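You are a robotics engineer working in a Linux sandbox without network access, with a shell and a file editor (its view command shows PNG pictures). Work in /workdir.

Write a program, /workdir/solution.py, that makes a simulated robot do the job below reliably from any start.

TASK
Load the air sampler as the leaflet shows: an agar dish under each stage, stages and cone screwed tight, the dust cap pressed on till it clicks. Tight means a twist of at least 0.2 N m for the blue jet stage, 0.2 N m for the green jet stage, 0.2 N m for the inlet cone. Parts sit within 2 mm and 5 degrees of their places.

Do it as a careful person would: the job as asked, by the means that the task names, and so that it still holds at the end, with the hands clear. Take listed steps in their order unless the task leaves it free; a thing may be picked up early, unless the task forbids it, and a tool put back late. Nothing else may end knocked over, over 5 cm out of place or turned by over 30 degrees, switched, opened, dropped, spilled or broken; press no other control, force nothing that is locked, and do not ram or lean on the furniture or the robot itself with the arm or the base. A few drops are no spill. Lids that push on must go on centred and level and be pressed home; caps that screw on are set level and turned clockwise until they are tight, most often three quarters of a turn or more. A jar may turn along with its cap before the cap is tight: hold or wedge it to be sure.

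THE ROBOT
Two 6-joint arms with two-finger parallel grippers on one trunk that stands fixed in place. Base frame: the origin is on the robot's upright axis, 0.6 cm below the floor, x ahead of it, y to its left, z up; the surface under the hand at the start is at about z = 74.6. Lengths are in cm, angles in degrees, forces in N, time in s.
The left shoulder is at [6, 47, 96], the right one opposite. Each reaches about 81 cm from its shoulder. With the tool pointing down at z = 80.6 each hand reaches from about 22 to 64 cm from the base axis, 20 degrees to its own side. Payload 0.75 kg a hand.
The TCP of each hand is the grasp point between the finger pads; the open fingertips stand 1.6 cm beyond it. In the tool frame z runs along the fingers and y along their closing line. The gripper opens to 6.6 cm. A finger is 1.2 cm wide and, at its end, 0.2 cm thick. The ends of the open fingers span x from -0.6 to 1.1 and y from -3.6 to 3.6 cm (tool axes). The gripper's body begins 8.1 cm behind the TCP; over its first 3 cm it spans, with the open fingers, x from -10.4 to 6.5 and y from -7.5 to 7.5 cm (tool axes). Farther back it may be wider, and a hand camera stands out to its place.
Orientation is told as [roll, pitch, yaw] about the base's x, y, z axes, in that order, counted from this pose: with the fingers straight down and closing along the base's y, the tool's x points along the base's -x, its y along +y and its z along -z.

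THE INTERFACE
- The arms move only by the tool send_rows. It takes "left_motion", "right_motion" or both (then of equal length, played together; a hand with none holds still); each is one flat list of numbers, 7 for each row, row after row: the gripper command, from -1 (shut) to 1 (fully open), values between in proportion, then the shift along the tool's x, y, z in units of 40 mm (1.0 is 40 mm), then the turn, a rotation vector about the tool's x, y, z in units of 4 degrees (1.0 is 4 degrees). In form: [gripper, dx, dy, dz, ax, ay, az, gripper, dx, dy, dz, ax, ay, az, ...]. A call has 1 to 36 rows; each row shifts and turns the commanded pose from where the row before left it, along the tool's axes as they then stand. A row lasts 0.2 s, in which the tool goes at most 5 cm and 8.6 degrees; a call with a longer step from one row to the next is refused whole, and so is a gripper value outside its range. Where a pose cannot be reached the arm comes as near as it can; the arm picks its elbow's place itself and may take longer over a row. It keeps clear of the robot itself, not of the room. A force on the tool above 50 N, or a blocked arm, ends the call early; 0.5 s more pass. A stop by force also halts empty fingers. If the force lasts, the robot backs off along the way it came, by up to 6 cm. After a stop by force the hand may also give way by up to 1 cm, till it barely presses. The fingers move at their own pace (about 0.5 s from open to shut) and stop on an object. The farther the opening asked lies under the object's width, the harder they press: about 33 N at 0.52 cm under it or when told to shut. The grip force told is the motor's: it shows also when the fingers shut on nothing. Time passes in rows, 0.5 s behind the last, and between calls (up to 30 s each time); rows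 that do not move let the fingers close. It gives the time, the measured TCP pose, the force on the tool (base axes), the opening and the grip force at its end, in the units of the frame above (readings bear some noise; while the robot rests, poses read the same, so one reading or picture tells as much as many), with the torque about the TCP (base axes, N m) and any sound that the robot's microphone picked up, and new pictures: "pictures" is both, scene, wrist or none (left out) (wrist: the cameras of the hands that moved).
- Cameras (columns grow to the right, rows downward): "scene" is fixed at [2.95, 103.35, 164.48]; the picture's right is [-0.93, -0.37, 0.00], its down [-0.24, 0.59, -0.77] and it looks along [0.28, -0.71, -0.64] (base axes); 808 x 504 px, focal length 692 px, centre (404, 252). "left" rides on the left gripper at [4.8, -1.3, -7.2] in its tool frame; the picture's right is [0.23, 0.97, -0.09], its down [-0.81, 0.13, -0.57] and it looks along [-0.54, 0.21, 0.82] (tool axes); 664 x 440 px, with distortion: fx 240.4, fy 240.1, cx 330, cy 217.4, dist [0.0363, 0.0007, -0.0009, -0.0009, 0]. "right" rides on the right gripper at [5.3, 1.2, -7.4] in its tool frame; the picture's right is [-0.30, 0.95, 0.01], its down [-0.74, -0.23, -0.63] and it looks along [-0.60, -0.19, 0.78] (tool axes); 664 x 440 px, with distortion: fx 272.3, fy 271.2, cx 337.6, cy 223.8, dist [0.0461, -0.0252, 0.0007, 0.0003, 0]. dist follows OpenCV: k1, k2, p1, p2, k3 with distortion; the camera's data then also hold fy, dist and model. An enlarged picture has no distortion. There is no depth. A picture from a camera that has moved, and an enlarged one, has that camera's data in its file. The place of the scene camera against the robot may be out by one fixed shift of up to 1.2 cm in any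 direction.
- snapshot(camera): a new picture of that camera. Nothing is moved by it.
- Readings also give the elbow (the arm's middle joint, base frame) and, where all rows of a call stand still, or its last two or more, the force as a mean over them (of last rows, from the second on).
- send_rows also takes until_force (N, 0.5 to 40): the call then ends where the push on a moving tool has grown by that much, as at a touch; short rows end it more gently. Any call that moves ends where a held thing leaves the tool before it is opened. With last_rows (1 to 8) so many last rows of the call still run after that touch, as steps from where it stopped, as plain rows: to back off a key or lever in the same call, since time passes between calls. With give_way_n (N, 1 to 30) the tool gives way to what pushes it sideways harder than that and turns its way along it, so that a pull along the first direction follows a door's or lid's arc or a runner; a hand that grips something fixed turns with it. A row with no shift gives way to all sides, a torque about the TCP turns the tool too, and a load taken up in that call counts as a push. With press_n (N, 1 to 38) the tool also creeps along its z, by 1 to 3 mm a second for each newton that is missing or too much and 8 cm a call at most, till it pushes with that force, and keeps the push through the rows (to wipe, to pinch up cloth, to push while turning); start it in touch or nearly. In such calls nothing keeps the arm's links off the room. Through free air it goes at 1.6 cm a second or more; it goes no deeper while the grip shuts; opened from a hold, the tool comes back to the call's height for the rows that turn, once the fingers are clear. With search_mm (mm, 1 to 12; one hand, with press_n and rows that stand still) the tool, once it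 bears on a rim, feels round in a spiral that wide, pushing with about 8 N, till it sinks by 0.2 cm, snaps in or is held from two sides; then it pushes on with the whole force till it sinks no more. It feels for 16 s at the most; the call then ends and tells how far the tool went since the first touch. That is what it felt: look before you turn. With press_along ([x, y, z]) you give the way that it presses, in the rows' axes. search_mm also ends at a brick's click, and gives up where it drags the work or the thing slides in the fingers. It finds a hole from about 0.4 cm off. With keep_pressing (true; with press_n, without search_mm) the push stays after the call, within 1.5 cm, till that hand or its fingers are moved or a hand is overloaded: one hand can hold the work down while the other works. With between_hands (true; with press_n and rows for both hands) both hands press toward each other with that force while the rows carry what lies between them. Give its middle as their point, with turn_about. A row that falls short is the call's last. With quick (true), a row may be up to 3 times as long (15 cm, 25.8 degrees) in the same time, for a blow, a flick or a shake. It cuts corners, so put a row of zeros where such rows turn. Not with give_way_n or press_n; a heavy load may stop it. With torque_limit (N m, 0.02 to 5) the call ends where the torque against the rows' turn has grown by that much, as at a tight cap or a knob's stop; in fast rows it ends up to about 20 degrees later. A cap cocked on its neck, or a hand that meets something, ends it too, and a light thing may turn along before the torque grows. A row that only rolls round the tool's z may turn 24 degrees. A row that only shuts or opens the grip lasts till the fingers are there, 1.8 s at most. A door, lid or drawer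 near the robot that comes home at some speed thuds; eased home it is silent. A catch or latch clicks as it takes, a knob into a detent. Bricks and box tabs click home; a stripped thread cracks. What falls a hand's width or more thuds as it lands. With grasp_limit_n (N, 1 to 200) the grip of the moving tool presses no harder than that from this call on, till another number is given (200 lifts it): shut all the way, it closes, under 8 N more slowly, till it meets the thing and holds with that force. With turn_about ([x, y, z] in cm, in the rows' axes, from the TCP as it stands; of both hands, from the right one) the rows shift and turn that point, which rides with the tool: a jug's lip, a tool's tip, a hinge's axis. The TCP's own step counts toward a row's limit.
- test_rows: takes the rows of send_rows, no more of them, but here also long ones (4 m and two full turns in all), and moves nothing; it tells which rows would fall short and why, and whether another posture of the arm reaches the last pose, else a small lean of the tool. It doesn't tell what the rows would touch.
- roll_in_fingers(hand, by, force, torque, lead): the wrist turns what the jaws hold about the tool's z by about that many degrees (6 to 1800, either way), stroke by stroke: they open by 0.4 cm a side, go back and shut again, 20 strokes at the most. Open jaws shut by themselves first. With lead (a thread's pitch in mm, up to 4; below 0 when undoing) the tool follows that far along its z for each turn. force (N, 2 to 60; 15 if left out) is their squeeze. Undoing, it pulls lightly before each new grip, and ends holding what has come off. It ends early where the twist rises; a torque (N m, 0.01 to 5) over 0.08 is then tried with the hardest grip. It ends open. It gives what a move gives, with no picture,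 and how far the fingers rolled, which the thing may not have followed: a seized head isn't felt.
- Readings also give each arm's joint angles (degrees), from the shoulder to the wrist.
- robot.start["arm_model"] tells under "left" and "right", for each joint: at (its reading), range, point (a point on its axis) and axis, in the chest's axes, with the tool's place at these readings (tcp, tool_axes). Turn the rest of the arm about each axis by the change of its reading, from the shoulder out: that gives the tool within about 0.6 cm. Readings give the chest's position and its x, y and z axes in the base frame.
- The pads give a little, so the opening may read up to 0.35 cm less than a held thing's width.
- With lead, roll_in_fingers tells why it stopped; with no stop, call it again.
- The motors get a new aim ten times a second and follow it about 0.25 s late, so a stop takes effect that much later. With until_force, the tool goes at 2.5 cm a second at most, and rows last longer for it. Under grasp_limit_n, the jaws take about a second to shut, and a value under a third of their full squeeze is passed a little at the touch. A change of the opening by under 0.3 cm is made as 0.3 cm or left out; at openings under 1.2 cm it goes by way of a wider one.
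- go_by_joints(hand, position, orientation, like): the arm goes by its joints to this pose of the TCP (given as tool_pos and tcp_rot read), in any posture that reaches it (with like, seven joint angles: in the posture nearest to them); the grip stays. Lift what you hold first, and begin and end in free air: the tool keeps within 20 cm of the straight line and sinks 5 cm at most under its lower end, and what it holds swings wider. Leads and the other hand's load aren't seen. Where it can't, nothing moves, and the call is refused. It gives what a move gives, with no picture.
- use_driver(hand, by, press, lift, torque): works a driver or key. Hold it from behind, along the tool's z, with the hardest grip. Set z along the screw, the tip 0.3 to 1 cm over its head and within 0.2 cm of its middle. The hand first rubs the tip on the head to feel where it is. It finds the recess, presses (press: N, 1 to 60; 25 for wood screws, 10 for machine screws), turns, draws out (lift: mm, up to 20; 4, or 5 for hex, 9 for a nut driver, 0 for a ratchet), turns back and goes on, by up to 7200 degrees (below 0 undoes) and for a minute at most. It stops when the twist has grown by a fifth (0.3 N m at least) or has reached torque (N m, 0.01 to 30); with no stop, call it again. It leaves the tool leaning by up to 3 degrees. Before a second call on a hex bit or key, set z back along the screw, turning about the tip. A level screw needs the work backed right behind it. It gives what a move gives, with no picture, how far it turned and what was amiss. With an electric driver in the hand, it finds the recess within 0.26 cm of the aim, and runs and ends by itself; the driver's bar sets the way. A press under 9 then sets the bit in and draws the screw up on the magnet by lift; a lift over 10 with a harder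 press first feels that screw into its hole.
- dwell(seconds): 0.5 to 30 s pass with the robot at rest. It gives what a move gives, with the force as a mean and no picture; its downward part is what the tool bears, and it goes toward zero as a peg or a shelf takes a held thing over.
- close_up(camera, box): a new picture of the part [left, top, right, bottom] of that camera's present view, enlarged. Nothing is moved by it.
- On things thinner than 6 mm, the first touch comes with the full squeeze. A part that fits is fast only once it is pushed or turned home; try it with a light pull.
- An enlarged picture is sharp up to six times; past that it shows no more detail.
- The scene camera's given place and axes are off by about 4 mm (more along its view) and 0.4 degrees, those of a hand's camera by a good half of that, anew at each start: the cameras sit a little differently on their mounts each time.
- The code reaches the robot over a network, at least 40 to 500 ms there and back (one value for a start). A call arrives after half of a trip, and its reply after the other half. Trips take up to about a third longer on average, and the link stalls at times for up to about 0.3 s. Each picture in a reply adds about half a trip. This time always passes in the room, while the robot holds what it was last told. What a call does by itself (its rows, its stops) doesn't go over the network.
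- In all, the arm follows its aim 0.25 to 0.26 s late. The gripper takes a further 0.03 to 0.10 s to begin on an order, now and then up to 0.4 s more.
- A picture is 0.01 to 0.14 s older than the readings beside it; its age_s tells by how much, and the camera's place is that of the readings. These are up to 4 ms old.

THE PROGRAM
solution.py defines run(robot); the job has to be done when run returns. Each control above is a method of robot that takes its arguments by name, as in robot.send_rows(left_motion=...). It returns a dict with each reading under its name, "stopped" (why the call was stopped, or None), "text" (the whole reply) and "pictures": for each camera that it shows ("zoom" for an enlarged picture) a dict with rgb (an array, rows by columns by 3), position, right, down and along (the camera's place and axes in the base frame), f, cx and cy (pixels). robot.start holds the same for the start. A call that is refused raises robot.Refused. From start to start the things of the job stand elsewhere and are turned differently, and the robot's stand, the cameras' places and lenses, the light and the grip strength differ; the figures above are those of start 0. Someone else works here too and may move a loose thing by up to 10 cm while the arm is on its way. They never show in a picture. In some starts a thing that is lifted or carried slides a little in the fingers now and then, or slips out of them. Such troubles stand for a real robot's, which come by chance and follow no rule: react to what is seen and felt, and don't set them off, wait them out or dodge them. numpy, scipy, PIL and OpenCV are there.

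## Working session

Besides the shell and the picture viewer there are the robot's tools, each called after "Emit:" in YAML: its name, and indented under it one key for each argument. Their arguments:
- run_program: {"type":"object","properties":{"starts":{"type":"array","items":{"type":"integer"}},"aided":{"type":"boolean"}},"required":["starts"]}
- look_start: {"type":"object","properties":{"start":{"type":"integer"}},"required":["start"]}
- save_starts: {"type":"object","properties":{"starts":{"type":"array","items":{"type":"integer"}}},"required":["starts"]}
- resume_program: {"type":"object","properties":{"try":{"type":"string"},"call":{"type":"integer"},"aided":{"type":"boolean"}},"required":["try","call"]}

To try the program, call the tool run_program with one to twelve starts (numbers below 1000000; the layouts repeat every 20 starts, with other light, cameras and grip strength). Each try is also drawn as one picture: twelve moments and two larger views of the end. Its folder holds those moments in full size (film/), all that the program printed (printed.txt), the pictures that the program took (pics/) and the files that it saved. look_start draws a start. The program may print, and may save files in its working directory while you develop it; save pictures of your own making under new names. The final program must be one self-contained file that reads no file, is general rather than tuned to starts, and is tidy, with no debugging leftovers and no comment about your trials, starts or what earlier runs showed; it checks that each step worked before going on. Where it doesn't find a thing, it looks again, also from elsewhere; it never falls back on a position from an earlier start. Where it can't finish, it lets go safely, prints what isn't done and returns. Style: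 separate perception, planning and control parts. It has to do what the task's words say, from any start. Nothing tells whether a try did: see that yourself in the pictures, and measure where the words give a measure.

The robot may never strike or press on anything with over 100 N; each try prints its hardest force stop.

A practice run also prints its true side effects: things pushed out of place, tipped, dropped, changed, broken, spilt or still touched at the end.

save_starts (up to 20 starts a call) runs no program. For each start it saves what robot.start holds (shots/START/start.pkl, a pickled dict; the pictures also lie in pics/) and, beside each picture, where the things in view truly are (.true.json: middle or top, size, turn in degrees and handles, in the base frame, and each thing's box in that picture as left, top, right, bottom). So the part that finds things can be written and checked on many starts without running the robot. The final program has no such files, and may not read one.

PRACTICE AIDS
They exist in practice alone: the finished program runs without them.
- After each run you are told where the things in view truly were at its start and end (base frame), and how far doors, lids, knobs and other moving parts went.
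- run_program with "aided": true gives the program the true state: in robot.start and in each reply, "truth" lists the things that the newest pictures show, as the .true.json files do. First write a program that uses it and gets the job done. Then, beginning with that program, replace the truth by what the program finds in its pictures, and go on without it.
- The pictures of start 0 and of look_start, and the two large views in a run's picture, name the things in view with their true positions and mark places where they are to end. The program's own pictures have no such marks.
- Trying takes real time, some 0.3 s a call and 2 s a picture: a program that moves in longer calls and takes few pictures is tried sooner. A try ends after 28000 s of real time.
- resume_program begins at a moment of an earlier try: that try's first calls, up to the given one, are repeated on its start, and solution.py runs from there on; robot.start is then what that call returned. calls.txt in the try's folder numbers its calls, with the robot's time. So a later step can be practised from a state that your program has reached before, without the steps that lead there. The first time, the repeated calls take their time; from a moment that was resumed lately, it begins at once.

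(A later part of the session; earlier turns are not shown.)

```bash
cd /workdir && cat src/a_geometry.py
```

```text
"""Loads the air sampler: three agar dishes, two jet stages, the inlet cone and the dust cap.

Lengths are in cm and angles in degrees. The file has five parts: geometry, perception,
planning, control, and the job that ties them together.
"""
import copy
import functools
import itertools
import re
from dataclasses import dataclass, replace

import cv2
import numpy as np
from scipy.optimize import least_squares, linear_sum_assignment
from scipy.spatial.transform import Rotation

# ======================================================================================
# Geometry: rigid motions, the arms' kinematics and the shapes of the parts
# ======================================================================================

X, Y, Z = np.eye(3)


def unit(v):
    return v / np.linalg.norm(v, axis=-1, keepdims=True)


def turn(vector):
    """The rotation matrix of a rotation vector."""
    return cv2.Rodrigues(np.radians(np.asarray(vector, float)))[0]


def turn_vector(matrix):
    return Rotation.from_matrix(matrix).as_rotvec(degrees=True)


def angle_between(a, b):
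    return np.degrees(np.arctan2(np.linalg.norm(np.cross(a, b)), a @ b))


def turn_onto(a, b):
    """The least rotation that takes direction a to direction b."""
    return turn(unit(np.cross(a, b) + 1e-12) * angle_between(a, b))


def frame(axis, toward):
    """Rows x, y, z of a frame with z along the axis and x as near to `toward` as can be."""
    x = unit(toward - axis * (toward @ axis) + 1e-9)
    return np.array([x, np.cross(axis, x), axis])


def bearing(v):
    return np.degrees(np.arctan2(v[1], v[0]))


def flat_length(v):
    return np.hypot(v[..., 0], v[..., 1])


def grid(*ranges):
    """A row for each combination of values from some ranges."""
    return np.stack(np.meshgrid(*ranges), -1).reshape(-1, len(ranges))


def box_distance(excess):
    """The signed distance from a box, given by how much each point lies beyond each pair of faces."""
    return np.linalg.norm(np.maximum(excess, 0), axis=-1) + np.minimum(excess.max(-1), 0)


@dataclass(frozen=True)
class Pose:
    """The place of a tool and its axes (columns)."""
    pos: np.ndarray
    axes: np.ndarray

    def to_world(self, points):
        return self.pos + points @ self.axes.T

    def to_tool(self, points):
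        return (points - self.pos) @ self.axes

    def shifted(self, step):
        return Pose(self.pos + step, self.axes)

    def turned(self, rotation, about):
        return Pose(about + rotation @ (self.pos - about), rotation @ self.axes)

    def toward(self, other, share):
        rotation = turn(share * turn_vector(other.axes @ self.axes.T))
        return Pose(self.pos + share * (other.pos - self.pos), rotation @ self.axes)


TOOL_DOWN = np.diag([-1.0, 1.0, -1.0])
FULL_OPENING = 6.6
PINCH = np.array([0.39, 0.0, 1.6])      # midway between the fingertips, in the tool frame


def pinch_pose(point, heading, tilt):
    """Fingertips round a point, closing level, leaning from straight down toward the heading."""
    axes = turn(heading * Z) @ turn(-tilt * Y) @ TOOL_DOWN
    return Pose(point - axes @ PINCH, axes)


class Linkage:
    """An arm's six joints: waist, shoulder, elbow, forearm roll, wrist pitch and wrist roll."""
    UPPER_ARM, FOREARM, HAND, CRANK = 30.585, 30.0, 19.975, 11.227

    def __init__(self, model, chest):
        self.shoulder = np.array(chest) + model["point"][1]
        self.sense = np.sign(model["axis"][0][2])
        self.limits = np.delete(np.array(model["range"]), 2, axis=0)
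        self.twist = np.eye(3)      # how the hand is turned off its readings, in the waist's axes

    def chain(self, q):
        """The elbow, the wrist and the tool's pose at these joint angles."""
        waist = turn(self.sense * q[0] * Z)
        elbow = self.shoulder + self.UPPER_ARM * (waist @ turn((q[1] + self.CRANK) * Y))[:, 2]
        forearm = turn((q[1] + q[2]) * Y)
        wrist = elbow + self.FOREARM * waist @ forearm[:, 2]
        hand = turn(self.sense * q[3] * Z) @ turn(q[4] * Y) @ turn(self.sense * q[5] * Z)
        axes = waist @ self.twist @ forearm @ hand
        return elbow, wrist, Pose(wrist + self.HAND * axes[:, 2], axes)

    def pose(self, q):
        return self.chain(q)[2]

    def torques(self, q, force):
        """The joints' torques (N m) by which the fingertips exert a force."""
        tips = np.array([self.pose(q + step).to_world(PINCH) for step in np.eye(7, 6) * np.degrees(0.01)])
        return (tips[:6] - tips[6]) @ force

    def to_wrist(self, pose):
        return pose.pos - self.HAND * pose.axes[:, 2] - self.shoulder

    def spare_reach(self, pose):
        return self.UPPER_ARM + self.FOREARM - np.linalg.norm(self.to_wrist(pose))

    def corrected(self, q, rotation, step):
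        """The linkage whose hand, at these joint angles, is turned about the wrist and shifted by so much more."""
        waist, linkage = turn(self.sense * q[0] * Z), copy.copy(self)
        linkage.twist, linkage.shoulder = waist.T @ rotation @ waist @ self.twist, self.shoulder + step
        return linkage

    def joints(self, pose):
        """The joint angles for a pose, elbow up; beyond reach, those of the stretched arm."""
        wrist = self.to_wrist(pose)
        span, a, b = np.linalg.norm(wrist), self.UPPER_ARM, self.FOREARM
        cosines = [(span ** 2 - a * a - b * b) / (2 * a * b), wrist[2] / span,
                   (span ** 2 + a * a - b * b) / (2 * a * span)]
        bend, slope, lift = np.degrees(np.arccos(np.clip(cosines, -1, 1)))
        m = (turn(bearing(wrist) * Z) @ self.twist @ turn((slope - lift + bend) * Y)).T @ pose.axes
        pitch = np.degrees(np.arccos(np.clip(m[2, 2], -1, 1)))
        return np.array([self.sense * bearing(wrist), slope - lift - self.CRANK, bend + self.CRANK,
                         self.sense * bearing(m[:, 2]), pitch, self.sense * bearing([-m[2, 0], m[2, 1]])])


@dataclass(frozen=True)
class Shape:
    """A round part of nominal size, by radii and by heights over its foot."""
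    radius: float
    height: float
    grip_radius: float
    grip_height: float
    sink: float         # how far its foot ends below the top of what it sits on
    rings: tuple        # sharp circular edges: (radius, height)
    walls: tuple        # outer walls: (lower radius, upper radius, lower height, upper height)
    solids: tuple       # what blocks the sight: (inner radius, then as for a wall)


def necked(top):
    """A drum that ends in the threaded neck with the recess for a dish."""
    ledge, floor = top - 0.8, top - 0.3
    return Shape(3.15, top, 2.8, top - 0.42, 0.8,
                 rings=((2.705, top + .01), (2.8, top - .05), (2.572, top - .13), (2.57, floor),
                        (2.81, floor - .01), (2.8, ledge), (3.115, ledge), (3.152, ledge - .05), (3.14, 0)),
                 walls=((3.148, 3.148, 0, ledge), (2.8, 2.8, ledge, top)),
                 solids=((0, 3.12, 3.12, 0, ledge), (0, 2.78, 2.78, 0, floor),
                         (2.58, 2.78, 2.78, 0, top - .14), (2.67, 2.77, 2.77, 0, top)))


SOCKET = necked(1.6)
STAGE = necked(3.5)
DISH = Shape(2.5, 1.3, 2.5, 0.78, 0.3,
             rings=((2.482, 1.26), (2.377, 1.267), (2.37, .4), (2.511, 0)),
             walls=((2.505, 2.505, 0, 1.27),),
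             solids=((0, 2.5, 2.5, 0, .4), (2.38, 2.5, 2.5, 0, 1.27)))
CONE = Shape(3.15, 5.4, 1.2, 4.7, 0.8,
             rings=((1.161, 5.387), (1.205, 5.344), (.891, 5.384), (1.2, 4.21), (1.502, 4.184),
                    (3.156, 2.572), (3.151, 0)),
             walls=((3.16, 3.16, 0, 2.57), (3.156, 1.487, 2.57, 4.19), (1.2, 1.2, 4.2, 5.35)),
             solids=((0, 3.15, 3.15, 0, 2.6), (0, 3.2, 1.48, 2.5, 4.19), (0, 1.18, 1.18, 0, 5.37)))
CAP = Shape(1.5, 1.6, 1.5, 0.85, 1.2,
            rings=((1.401, 1.588), (1.504, 1.487), (1.482, 0)),
            walls=((1.497, 1.497, 0, 1.49),),
            solids=((0, 1.49, 1.49, 0, 1.49), (0, 1.4, 1.4, 0, 1.59)))


@dataclass(frozen=True)
class Body:
    """A shape at a place: the middle of its foot, its axis and its size against the nominal one."""
    shape: Shape
    foot: np.ndarray
    axis: np.ndarray
    scale: float

    def at(self, height):
        """The point on the axis at a nominal height."""
        return self.foot + self.axis * height * self.scale

    @property
    def middle(self):
        return self.at(self.shape.height / 2)

    @property
    def top(self):
        return self.at(self.shape.height)

    @property
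    def grip_point(self):
        return self.at(self.shape.grip_height)

    @property
    def radius(self):
        return self.shape.radius * self.scale

    def shifted(self, step):
        return replace(self, foot=self.foot + step)

    def seat_for(self, shape):
        """Another shape as it sits when it is home on this one."""
        return replace(self, shape=shape, foot=self.at(self.shape.height - shape.sink))

    def joined_with(self, bodies):
        """This body with the edges of all these bodies, which stand on its axis."""
        rises = [(body.shape, (body.foot - self.foot) @ self.axis / self.scale) for body in bodies]
        return replace(self, shape=replace(
            self.shape,
            rings=[(r, z + rise) for shape, rise in rises for r, z in shape.rings],
            walls=[(*r, z0 + rise, z1 + rise) for shape, rise in rises for *r, z0, z1 in shape.walls],
            solids=[(*r, z0 + rise, z1 + rise) for shape, rise in rises for *r, z0, z1 in shape.solids]))

    def in_tool(self, pose):
        return replace(self, foot=pose.to_tool(self.foot), axis=self.axis @ pose.axes)

    def in_world(self, pose):
        return replace(self, foot=pose.to_world(self.foot), axis=pose.axes @ self.axis)

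    def distance(self, points):
        """How far points are from the upright column under the body's top."""
        return box_distance(np.c_[flat_length(points - self.middle) - self.radius, points[:, 2] - self.top[2]])

    def contains(self, points, skin=0.03):
        d = (points - self.foot) / self.scale
        z = d @ self.axis
        r = np.sqrt(np.maximum((d * d).sum(-1) - z * z, 0))
        hit = np.zeros(z.shape, bool)
        for inner, r0, r1, z0, z1 in self.shape.solids:
            outer = r0 + (r1 - r0) * (z - z0) / (z1 - z0)
            hit |= (z > z0 + skin) & (z < z1 - skin) & (r < outer - skin) & (r >= inner + skin * (inner > 0))
        return hit

    def outline(self, eye, spacing):
        """Points and tangents of the sharp edges, and of the walls' contours as seen from the eye."""
        axes = frame(self.axis, eye - self.foot)
        out, _, up = axes @ (eye - self.foot) / self.scale
        points, tangents = [], []
        for r, z in self.shape.rings:
            t = np.linspace(-np.pi, np.pi, int(2 * np.pi * r / spacing), endpoint=False)
            points.append(np.c_[r * np.cos(t), r * np.sin(t), np.full_like(t, z)])
            tangents.append(np.c_[-np.sin(t), np.cos(t), np.zeros_like(t)])
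        for (r0, r1, z0, z1), side in itertools.product(self.shape.walls, (1, -1)):
            cos = (r0 + (r1 - r0) * (up - z0) / (z1 - z0)) / out
            if abs(cos) < 1:
                spoke = np.array([cos, side * np.sqrt(1 - cos * cos), 0])
                low, high = r0 * spoke + z0 * Z, r1 * spoke + z1 * Z
                count = max(2, int(1.5 * np.linalg.norm(high - low) / spacing))
                points.append(low + (np.arange(count)[:, None] + .5) / count * (high - low))
                tangents.append(np.tile(unit(high - low), (count, 1)))
        return self.foot + self.scale * np.vstack(points) @ axes, np.vstack(tangents) @ axes


@dataclass(frozen=True)
class Fingers:
    """The two wedge-shaped fingers of a tool."""
    pose: Pose
    opening: float
    TIP_BACK, TIP_FRONT, TIP_THICKNESS = -0.1, 0.885, 0.19
    BACK_SLOPE, FRONT_SLOPE, INNER_SLOPE, OUTER_SLOPE = -0.355, 0.205, 0.097, 0.432

    def contains(self, points, skin=0.1):
        x, y, z = np.moveaxis(self.pose.to_tool(points), -1, 0)
        rise, out = PINCH[2] - z, np.abs(y) - self.opening / 2
        return ((rise > -skin) & (rise < 7)
                & (x > self.TIP_BACK + self.BACK_SLOPE * rise - skin)
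                & (x < self.TIP_FRONT + self.FRONT_SLOPE * rise + skin)
                & (out > self.INNER_SLOPE * rise - skin)
                & (out < self.TIP_THICKNESS + self.OUTER_SLOPE * rise + skin))

    def outline(self):
        """Points and tangents of the edges near the tips that the hand's own camera sees."""
        points, tangents = [], []
        back = np.array([self.TIP_BACK, self.opening / 2, PINCH[2]])
        front = np.array([self.TIP_FRONT, self.opening / 2, PINCH[2]])
        edges = [(back, front - back), (back, 2 * np.array([self.BACK_SLOPE, self.INNER_SLOPE, -1])),
                 (front + self.TIP_THICKNESS * Y, 2 * np.array([self.FRONT_SLOPE, self.OUTER_SLOPE, -1]))]
        for (start, run_along), side in itertools.product(edges, (1, -1)):
            points.append((start + np.linspace(.12, .88, 14)[:, None] * run_along) * [1, side, 1])
            tangents.append(np.tile(unit(run_along) * [1, side, 1], (14, 1)))
        return self.pose.to_world(np.vstack(points)), np.vstack(tangents) @ self.pose.axes.T


@dataclass(frozen=True)
class Sampler:
    """The clamped housing under the socket; its heading points away from its display."""
    socket: Body
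    heading: float
    HEIGHT, HALF_DEPTH, HALF_WIDTH = 6.0, 5.5, 7.5
    # the housing, its clamps and their feet, and its lead: the middle and the half size of each
    BLOCKS = (((0, 0, -6), (5.5, 7.5, 6)), ((0, 0, -6), (1.4, 9.3, 4.5)), ((0, 0, -6), (1.5, 10.5, 1)),
              ((7, -4, -6), (2.8, 1.2, 2.5)))

    def to_local(self, points):
        return (points - self.socket.foot) @ turn(self.heading * Z) / self.socket.scale

    def contains(self, points):
        at, half = self.BLOCKS[0]
        return (np.abs(self.to_local(points) - at) < half).all(-1)

    def distance(self, points):
        local = self.to_local(points)
        return self.socket.scale * np.min([box_distance(np.abs(local - at) - half) for at, half in self.BLOCKS], 0)

    def top_edges(self):
        corners = np.array([(1, 1, 0), (1, -1, 0), (-1, -1, 0), (-1, 1, 0)]) * [self.HALF_DEPTH, self.HALF_WIDTH, 0]
        corners = self.socket.foot + self.socket.scale * corners @ turn(self.heading * Z).T
        sides = np.roll(corners, 1, axis=0) - corners
        points = corners + np.linspace(0.1, 0.9, 12)[:, None, None] * sides
        return points.reshape(-1, 3), np.tile(unit(sides), (12, 1))


@dataclass(frozen=True)
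class Leaflet:
    """The leaning board, by the middle of its lower edge, the way it faces away from us, and its size."""
    foot: np.ndarray
    heading: float
    scale: float
    WIDTH, HEIGHT, LEAN = 40.0, 28.3, 30.0
    COLUMNS = np.linspace(-19.4, 19.4, 5)
    ROWS = np.array([25.3, 17.05, 8.8, 0.7])

    @property
    def axes(self):
        """Rows: to the right, up the board, and out of its face."""
        return (turn(self.heading * Z) @ turn(self.LEAN * Y) @ np.array([-Y, Z, -X]).T).T

    def panel(self, number):
        """Where a numbered panel shows its new part, across and up the board."""
        row, column = divmod(number - 1, 4)
        return np.array([self.COLUMNS[column:column + 2].mean(), self.ROWS[row] - 3.9])

    def at(self, spots):
        return self.foot + self.scale * spots @ self.axes[:2]

    def outline(self, spacing):
        """Points and tangents of the board's edges and of the lines between its panels."""
        left, right = -self.WIDTH / 2, self.WIDTH / 2
        lines = [[(left, v), (right, v)] for v in (0, *self.ROWS[:3], self.HEIGHT)]
        lines += [[(u, 0), (u, self.HEIGHT)] for u in (left, right)]
        lines += [[(u, self.ROWS[2 if u else 3]), (u, self.ROWS[0])] for u in self.COLUMNS[1:4]]
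        points, tangents = [], []
        for start, end in self.at(np.array(lines)):
            points.append(np.linspace(start, end, 3 + int(np.linalg.norm(end - start) / spacing))[1:-1])
            tangents.append(np.tile(unit(end - start), (len(points[-1]), 1)))
        return np.vstack(points), np.vstack(tangents)

    def distance(self, points):
        across, up, out = self.axes @ (points - self.foot).T
        return box_distance(np.c_[abs(across) - self.scale * self.WIDTH / 2, up - self.scale * self.HEIGHT, out])

    def hides(self, point, eye):
        start, end = (np.array([eye, point]) - self.foot) @ self.axes.T / self.scale
        return end[2] < 0 and abs(start[0] + (end - start)[0] * start[2] / (start - end)[2]) < self.WIDTH / 2
```

```bash
cd /workdir && cat src/b_fit.py src/c_find.py
```

```text
# ======================================================================================
# Perception: cameras, edge fitting, and finding the things on the bench
# ======================================================================================

@dataclass(frozen=True)
class Camera:
    eye: np.ndarray
    axes: np.ndarray        # rows: right, down, along
    focal: np.ndarray
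    centre: np.ndarray
    size: np.ndarray        # columns, rows

    @staticmethod
    def of(picture):
        u, _, vt = np.linalg.svd(np.array([picture["right"], picture["down"], picture["along"]], float))
        return Camera(np.array(picture["position"], float), u @ vt,
                      np.array([picture["f"], picture.get("fy", picture["f"])], float),
                      np.array([picture["cx"], picture["cy"]]) - 0.5, np.array(picture["rgb"].shape[1::-1]))

    def in_tool(self, pose):
        return replace(self, eye=pose.to_tool(self.eye), axes=self.axes @ pose.axes)

    def in_world(self, pose):
        return replace(self, eye=pose.to_world(self.eye), axes=self.axes @ pose.axes.T)

    def depth(self, points):
        return (points - self.eye) @ self.axes[2]

    def pixels_per_cm(self, point):
        return self.focal[0] / self.depth(point)

    def project(self, points):
        d = (points - self.eye) @ self.axes.T
        return d[..., :2] / np.maximum(d[..., 2:], 0.01) * self.focal + self.centre

    def project_edges(self, points, tangents):
        """The pixels of edge points and the edges' normals there."""
        pixels = self.project(points)
        along = unit(self.project(points + 0.01 * tangents) - pixels + 1e-12)
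        return pixels, np.stack([-along[..., 1], along[..., 0]], -1)

    def shows(self, points, border=0):
        pixels = self.project(points)
        return ((pixels >= border) & (pixels <= self.size - 1 - border)).all(-1)

    def on_level(self, pixel, height):
        """Where a pixel's line of sight meets a level plane."""
        ray = np.r_[(pixel - self.centre) / self.focal, 1] @ self.axes
        return self.eye + ray * (height - self.eye[2]) / min(ray[2], -1e-3)

    def box_round(self, point, radius):
        """The box of the picture that holds a ball, or None if its middle is out of view."""
        if self.depth(point) < 2 or not self.shows(point):
            return None
        right, down, _ = frame(unit(point - self.eye), self.axes[0])
        t = np.linspace(0, 2 * np.pi, 16)[:, None]
        rim = self.project(point + radius * (np.cos(t) * right + np.sin(t) * down))
        low, high = np.maximum(rim.min(0), 0), np.minimum(rim.max(0), self.size)
        extent = self.size * np.clip(((high - low) / self.size).max(), 1 / 7, 1)
        corner = np.clip((low + high - extent) / 2, 0, self.size - extent)
        return [int(round(v)) for v in (*corner, *(corner + extent))]


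class View:
    """An undistorted picture with its camera, and its edges sorted by direction."""
    DIRECTIONS = 12

    def __init__(self, rgb, camera):
        self.rgb, self.camera = rgb, camera
        self.smooth = cv2.GaussianBlur(16 * np.sqrt(rgb.astype(np.float32) + 12), (0, 0), 1.0)
        gx, gy = cv2.Sobel(self.smooth, -1, 1, 0), cv2.Sobel(self.smooth, -1, 0, 1)
        xx, yy, xy = (gx * gx).sum(2), (gy * gy).sum(2), (gx * gy).sum(2)
        angle = 0.5 * np.arctan2(2 * xy, xx - yy)
        strength = np.sqrt(0.5 * (xx + yy + np.hypot(xx - yy, 2 * xy)))
        self.grain = max(np.percentile(strength[rgb.min(2) < 250], 35), 1.5)
        dx, dy = ((8 * strength * f(angle)).astype(np.int16) for f in (np.cos, np.sin))
        edge = cv2.Canny(dx, dy, 8 * 3 * self.grain, 8 * 6 * self.grain, L2gradient=True) > 0
        n = self.DIRECTIONS
        slot = angle / np.pi * n
        blank = [~(edge & (np.abs((slot - k + n / 2) % n - n / 2) < 1.2)) for k in range(n)]
        self.gaps = np.array([cv2.distanceTransform(b.astype(np.uint8), cv2.DIST_L2, 3) for b in blank])
        self.gaps[:, [0, -1], :] = self.gaps[:, :, [0, -1]] = 30

    def gap_to_edge(self, pixels, normals):
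        """How many pixels lie between each pixel and the nearest edge with that normal."""
        slot = np.round(np.arctan2(normals[..., 1], normals[..., 0]) / np.pi * self.DIRECTIONS).astype(int)
        at = np.clip(pixels + 0.5, 0, self.camera.size - 1).astype(int)
        return self.gaps[slot % self.DIRECTIONS, at[..., 1], at[..., 0]]

    def step_to_edge(self, pixels, normals, reach):
        """The signed step along each normal to the likeliest edge, and a weight from 0 to 1."""
        t = np.arange(-reach - 1, reach + 1.01, 0.5)
        at = (pixels[:, None] + normals[:, None] * t[:, None]).astype(np.float32)
        strip = cv2.remap(self.smooth, at[..., 0], at[..., 1], cv2.INTER_CUBIC, borderMode=cv2.BORDER_REPLICATE)
        slope = 8 * np.linalg.norm(strip[:, 2:] - strip[:, :-2], axis=2) / self.grain
        t, before, peak, after = t[2:-2], slope[:, :-2], slope[:, 1:-1], slope[:, 2:]
        merit = ((peak >= before) & (peak > after) & (peak > 2)) * np.sqrt(np.minimum(peak, 12))
        best = (merit * np.exp(-2 * (t / reach) ** 2)).argmax(1)
        pick = np.arange(len(best)), best
        fine = 0.25 * (after - before)[pick] / np.maximum((2 * peak - before - after)[pick], 1e-6)
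        return t[best] + np.clip(fine, -.25, .25), (merit[pick] > 0) * np.minimum(peak[pick] / 6, 1)


@dataclass(frozen=True)
class Doubt:
    """How far a guess may be out: across the line of sight, along it, and in tilt."""
    across: float
    along: float
    tilt: float

    @property
    def spread(self):
        return np.array([self.across, self.across, self.along, self.tilt, self.tilt])


@dataclass(frozen=True)
class Match:
    body: Body
    quality: float      # the share of the outline in sight that lies on edges of the picture


class Sketch:
    """A body's visible outline in a picture, and how it moves with three shifts and two tilts."""
    SIGHT_STEPS = np.r_[np.geomspace(0.04, 1.0, 20), np.arange(1.15, 9, 0.15)]

    def __init__(self, camera, body, blockers, spacing):
        points, tangents = body.outline(camera.eye, spacing)
        sight = points[:, None] + unit(camera.eye - points)[:, None] * self.SIGHT_STEPS[:, None]
        facing = ~body.contains(sight).any(1)
        seen = facing & camera.shows(points, 3)
        for blocker in blockers:
            seen &= ~blocker.contains(np.linspace(points, camera.eye, 90)[1:]).any(0)
        self.share_seen = seen.sum() / max(facing.sum(), 1)
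        keep = seen if seen.sum() >= 10 else np.ones_like(seen)
        points, tangents = points[keep], tangents[keep]
        self.body, self.pivot = body, points.mean(0)
        look = unit(self.pivot - camera.eye)
        self.shifts, self.hinges = frame(look, body.axis), frame(body.axis, look)[:2]
        self.pixels, self.normals = camera.project_edges(points, tangents)
        moves = list(self.shifts) + [np.radians(1) * np.cross(h, points - self.pivot) for h in self.hinges]
        self.slopes = np.array([(camera.project(points + 0.01 * m) - self.pixels) / 0.01 for m in moves])

    def moved(self, step):
        rotation = turn(step[3:] @ self.hinges)
        foot = self.pivot + rotation @ (self.body.foot - self.pivot) + step[:3] @ self.shifts
        return replace(self.body, foot=foot, axis=rotation @ self.body.axis)

    def step_to(self, other):
        return np.r_[self.shifts @ (other.middle - self.body.middle),
                     np.degrees(self.hinges @ np.cross(self.body.axis, other.axis))]

    def score(self, view, steps, tolerance):
        gaps = view.gap_to_edge(self.pixels + np.tensordot(steps, self.slopes, 1), self.normals)
        return (1 / (1 + (gaps / max(tolerance * view.camera.pixels_per_cm(self.pivot), 1)) ** 2)).mean(1)


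def rough_places(view, guess, doubt, blockers, count):
    """The best few distinct shifts of the guess, from a search over a grid."""
    sketch = Sketch(view.camera, guess, blockers, 0.45)
    pitch = max(0.12, doubt.across / 22)
    side = np.arange(-round(doubt.across / pitch), round(doubt.across / pitch) + 1) * pitch
    layers = int(round(doubt.along / (0.04 * view.camera.depth(guess.middle))))
    depths = np.arange(-layers, layers + 1) * doubt.along / (layers + 0.5)
    steps = grid(side, side, depths, [0], [0])
    scores = sketch.score(view, steps, 0.13)
    places = []
    while len(places) < count and scores.max() > 0:
        best = steps[scores.argmax()]
        places.append(sketch.moved(best))
        scores[flat_length(steps - best) < 0.3] = 0
    return places


def close_in(view, body, guess, doubt, blockers):
    """Narrows a rough place down by a random search that shrinks round its best samples."""
    random = np.random.default_rng(0)
    depth = view.camera.depth(body.middle)
    spread = np.diag(np.minimum(doubt.spread * 0.6, [.15, .15, .025 * depth, 90, 90]) ** 2)
    for tolerances in ((.12, .1), (.08, .06, .05, .04)):
        sketch, best = Sketch(view.camera, body, blockers, 0.3), np.zeros(5)
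        for tolerance in tolerances:
            steps = np.vstack([best, random.multivariate_normal(best, spread, 500)])
            stray = np.maximum(np.abs(steps - sketch.step_to(guess)) / doubt.spread - 1, 0)
            elite = steps[np.argsort(0.1 * (stray ** 2).sum(1) - sketch.score(view, steps, tolerance))[:20]]
            best = elite[0]
            spread = (elite - best).T @ (elite - best) / 24 + np.diag([.01, .01, .02, .1, .1]) ** 2
        body = sketch.moved(best)
    return body


def polish(view, body, guess, doubt, blockers):
    """Lays the outline on the nearest edges by robust least squares."""
    density = view.camera.pixels_per_cm(body.middle)
    prior = np.diag((4 / doubt.spread) ** 2)
    for tolerances in ((.06, .05), (.04, .03, .03)):
        sketch, step = Sketch(view.camera, body, blockers, 0.12), np.zeros(5)
        slopes = (sketch.slopes * sketch.normals).sum(-1).T
        for tolerance in tolerances:
            pixels = sketch.pixels + np.tensordot(step, sketch.slopes, 1)
            miss, trust = view.step_to_edge(pixels, sketch.normals, max(2.5, round(2 * tolerance * density)))
            miss = miss + slopes @ step
            for _ in range(4):
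                weight = trust / (1 + ((miss - slopes @ step) / max(tolerance * density, .7)) ** 2) ** 2
                step = np.linalg.solve(slopes.T @ (slopes * weight[:, None]) + prior,
                                       slopes.T @ (weight * miss) + prior @ sketch.step_to(guess))
        body = sketch.moved(step)
    gaps = view.gap_to_edge(sketch.pixels + np.tensordot(step, sketch.slopes, 1), sketch.normals)
    return Match(body, np.mean(gaps < max(0.045 * density, 1.5)) * min(1.0, sketch.share_seen / 0.35))


def fit_body(view, guess, doubt, blockers=()):
    """The place near a guess where the body's outline lies best on the picture's edges."""
    best = Match(guess, 0.0)
    for rough in rough_places(view, guess, doubt, blockers, 4):
        match = polish(view, close_in(view, rough, guess, doubt, blockers), guess, doubt, blockers)
        best = max(best, match, key=lambda m: m.quality)
        if best.quality > 0.9:
            break
    return best


def fit_fingers(view, fingers):
    """The shift that lays the fingers' outline on the picture's edges, and the share that fits."""
    points, tangents = fingers.outline()
    _, normals = view.camera.project_edges(points, tangents)
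    shift = np.zeros(3)
    for reach, tolerance in ((0.8, 4.0), (0.12, 1.5)):
        side = np.linspace(-reach, reach, 17)
        shifts = shift + grid(side, side, side)
        gaps = view.gap_to_edge(view.camera.project(points + shifts[:, None]), normals)
        shift = shifts[(1 / (1 + (gaps / tolerance) ** 2)).mean(1).argmax()]
    pixels = view.camera.project(points + shift)
    miss, trust = view.step_to_edge(pixels, normals, 5)
    fit = least_squares(lambda s: trust * (((view.camera.project(points + s) - pixels) * normals).sum(1) - miss),
                        shift, loss="soft_l1")
    return fit.x, np.mean(view.gap_to_edge(view.camera.project(points + fit.x), normals) < 3)


@dataclass(frozen=True)
class Kind:
    """What tells a part from the others, and how hard it is gripped."""
    shape: Shape
    hue: float
    chroma: float
    grip_force: float


FULL_GRIP = 200
PARTS = {"red agar dish": Kind(DISH, -4, 1.1, 9), "brown agar dish": Kind(DISH, 15, 0.47, 9),
         "yellow agar dish": Kind(DISH, 43, 1.15, 9), "blue jet stage": Kind(STAGE, -150, 0.95, 16),
         "green jet stage": Kind(STAGE, 142, 0.8, 16), "inlet cone": Kind(CONE, 0, 0, FULL_GRIP),
         "dust cap": Kind(CAP, 24, 1.4, 12)}


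def tint_at(view, points, grey):
    """The colour at some points against a grey, as a complex number: its angle is the hue."""
    columns, rows = np.clip(view.camera.project(points) + 0.5, 0, view.camera.size - 1).astype(int).T
    return np.median(view.rgb[rows, columns], axis=0) / grey @ np.exp(2j * np.pi * np.arange(3) / 3)


def disc(radius):
    """Points spread evenly over a disc in the plane."""
    k = np.arange(80)
    return radius * np.sqrt(k / 80)[:, None] * np.c_[np.cos(2.4 * k), np.sin(2.4 * k)]


def tint_of(view, body, grey):
    face = body.at(0.4 if body.shape is DISH else body.shape.height - 0.2)
    return tint_at(view, face + disc(0.65 * body.radius) @ frame(body.axis, X)[:2], grey)


def tint_mismatch(tint, kind):
    if kind.chroma == 0:
        return (abs(tint) / 0.1) ** 2
    miss = np.log(tint / kind.chroma * np.exp(-1j * np.radians(kind.hue)) + 1e-6)
    return (miss.real / 0.3) ** 2 + (miss.imag / np.hypot(0.14, 0.08 / max(abs(tint), 0.2))) ** 2


def assign(names, samples):
    """Gives each name the index of the sample (a shape and a tint) that suits it, if one does."""
    worst = 25.0
    costs = np.full((len(names), len(samples)), worst)
    for (row, name), (column, (shape, tint)) in itertools.product(enumerate(names), enumerate(samples)):
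        if shape is PARTS[name].shape:
            costs[row, column] = min(tint_mismatch(tint, PARTS[name]), worst)
    return {names[row]: column for row, column in zip(*linear_sum_assignment(costs)) if costs[row, column] < worst}


def rectify(view, camera):
    """The picture as another camera at the same place would show it."""
    pixels = np.stack(np.meshgrid(*map(np.arange, camera.size)), -1)
    rays = np.dstack([(pixels - camera.centre) / camera.focal, np.ones(pixels.shape[:2])]) @ camera.axes
    source = view.camera.project(camera.eye + rays).astype(np.float32)
    return View(cv2.remap(view.rgb, source, None, cv2.INTER_CUBIC, borderValue=(255, 255, 255)), camera)


def find_circles(view, middle, reach):
    """The middles of level circles near a point, as they would lie at its height; the clearest first."""
    density, border = 7, 40
    eye, side = view.camera.eye, int(2 * reach * density)
    above = Camera(eye, np.diag([1.0, -1, -1]), np.full(2, density * (eye - middle)[2]),
                   side / 2 + border + density * (eye - middle)[:2] * [1, -1], np.full(2, side + 2 * border))
    nearness = 1 / (1 + (rectify(view, above).gaps / 1.3) ** 2)
    score = np.zeros((side, side), np.float32)
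    for radius in np.arange(6, border - 2, 0.7):
        total = np.zeros_like(score)
        for k in range(2 * View.DIRECTIONS):
            angle = np.pi * k / View.DIRECTIONS
            left, top = (border + int(round(radius * f(angle))) for f in (np.cos, np.sin))
            total += nearness[k % View.DIRECTIONS, top:top + side, left:left + side]
        score = np.maximum(score, total / (2 * View.DIRECTIONS))
    circles = []
    while score.max() > 0.62 and len(circles) < 14:
        pixel = cv2.minMaxLoc(score)[3]
        circles.append(above.on_level(np.array(pixel) + border, middle[2]))
        cv2.circle(score, pixel, int(3.2 * density), 0, -1)
    return circles


def identify(view, middle, scale, blockers, grey):
    """The upright body that best explains a circle, and its tint; its size in the picture tells its distance."""
    candidates = []
    for shape, circle_height in ((DISH, 1.0), (STAGE, 3.0), (CAP, 1.4), (CONE, 3.8), (SOCKET, 1.4)):
        rise = circle_height + Sampler.HEIGHT * (shape is SOCKET)
        circle = view.camera.on_level(view.camera.project(middle), middle[2] + rise)
        match = fit_body(view, Body(shape, circle - circle_height * Z, Z, scale), Doubt(1.8, 7, 4), blockers)
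        tint = tint_of(view, match.body, grey)
        plausible = abs(tint) < 0.35 if shape is SOCKET else bool(assign(list(PARTS), [(shape, tint)]))
        lead = 0.07 * (shape is SOCKET)     # its rings would also pass for those of a dish or a stage
        candidates.append((match.quality + lead - 0.25 * (not plausible), match.body, tint))
    score, body, tint = max(candidates, key=lambda candidate: candidate[0])
    return (body, tint) if score > 0.66 else None


def fit_housing(view, socket):
    """The sampler round a socket, turned so that its top edges lie on those of the picture."""
    def score(sampler):
        points, tangents = sampler.top_edges()
        gaps = view.gap_to_edge(*view.camera.project_edges(points, tangents))
        return np.mean(1 / (1 + (gaps / (0.3 * view.camera.pixels_per_cm(socket.foot))) ** 2))

    return max((Sampler(socket, bearing(socket.foot) + swing) for swing in range(-90, 90)), key=score)


def find_leaflet(view, guess):
    """The leaflet near a guess whose lines lie best on the picture's edges, and the share of them that does."""
    camera, random, ranked = view.camera, np.random.default_rng(0), []
    places = guess.foot + grid(range(-18, 21), range(-35, 36), [0]) @ turn(guess.heading * Z).T
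    for heading, scale in itertools.product(guess.heading + np.arange(-28, 29, 4), (0.93, 1.0, 1.07, 1.14)):
        points, tangents = Leaflet(np.zeros(3), heading, scale).outline(5)
        gaps = view.gap_to_edge(*camera.project_edges(places[:, None] + points, tangents))
        scores = (1 / (1 + (gaps / 4) ** 2)).mean(1)
        ranked.append((scores.max(), *places[scores.argmax()], heading, scale))

    def score(values, tolerance):
        points, tangents = Leaflet(values[:3], *values[3:]).outline(2)
        return np.mean(1 / (1 + (view.gap_to_edge(*camera.project_edges(points, tangents)) / tolerance) ** 2))

    def refine(values):
        for spread in np.geomspace(1.5, 0.1, 6):
            tries = values + random.normal(size=(40, 5)) * spread * [.6, .6, .5, 2.5, .02]
            values = max([values, *tries], key=lambda v: score(v, 1.5 + 2 * spread))
        return values

    best = max((refine(np.array(row[1:])) for row in sorted(ranked)[-3:]), key=lambda v: score(v, 2))
    return Leaflet(best[:3], *best[3:]), score(best, 2)


def read_leaflet(view, leaflet):
    """The parts in the order of the leaflet's panels, or None if a panel can't be made out."""
    panels = {2: DISH, 3: STAGE, 4: DISH, 5: STAGE, 6: DISH}
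    paper = leaflet.at(np.vstack([leaflet.panel(n) + (-3, 0) + disc(0.7) for n in panels]))
    columns, rows = np.clip(view.camera.project(paper), 0, view.camera.size - 1).astype(int).T
    grey = 0.38 * np.median(view.rgb[rows, columns], axis=0)
    samples = [(shape, tint_at(view, leaflet.at(leaflet.panel(n) + disc(1) * (1, 0.35)), grey))
               for n, shape in panels.items()]
    found = assign(list(PARTS), samples)
    if len(found) == len(panels):
        return [*sorted(found, key=found.get), "inlet cone", "dust cap"]
    return None
```

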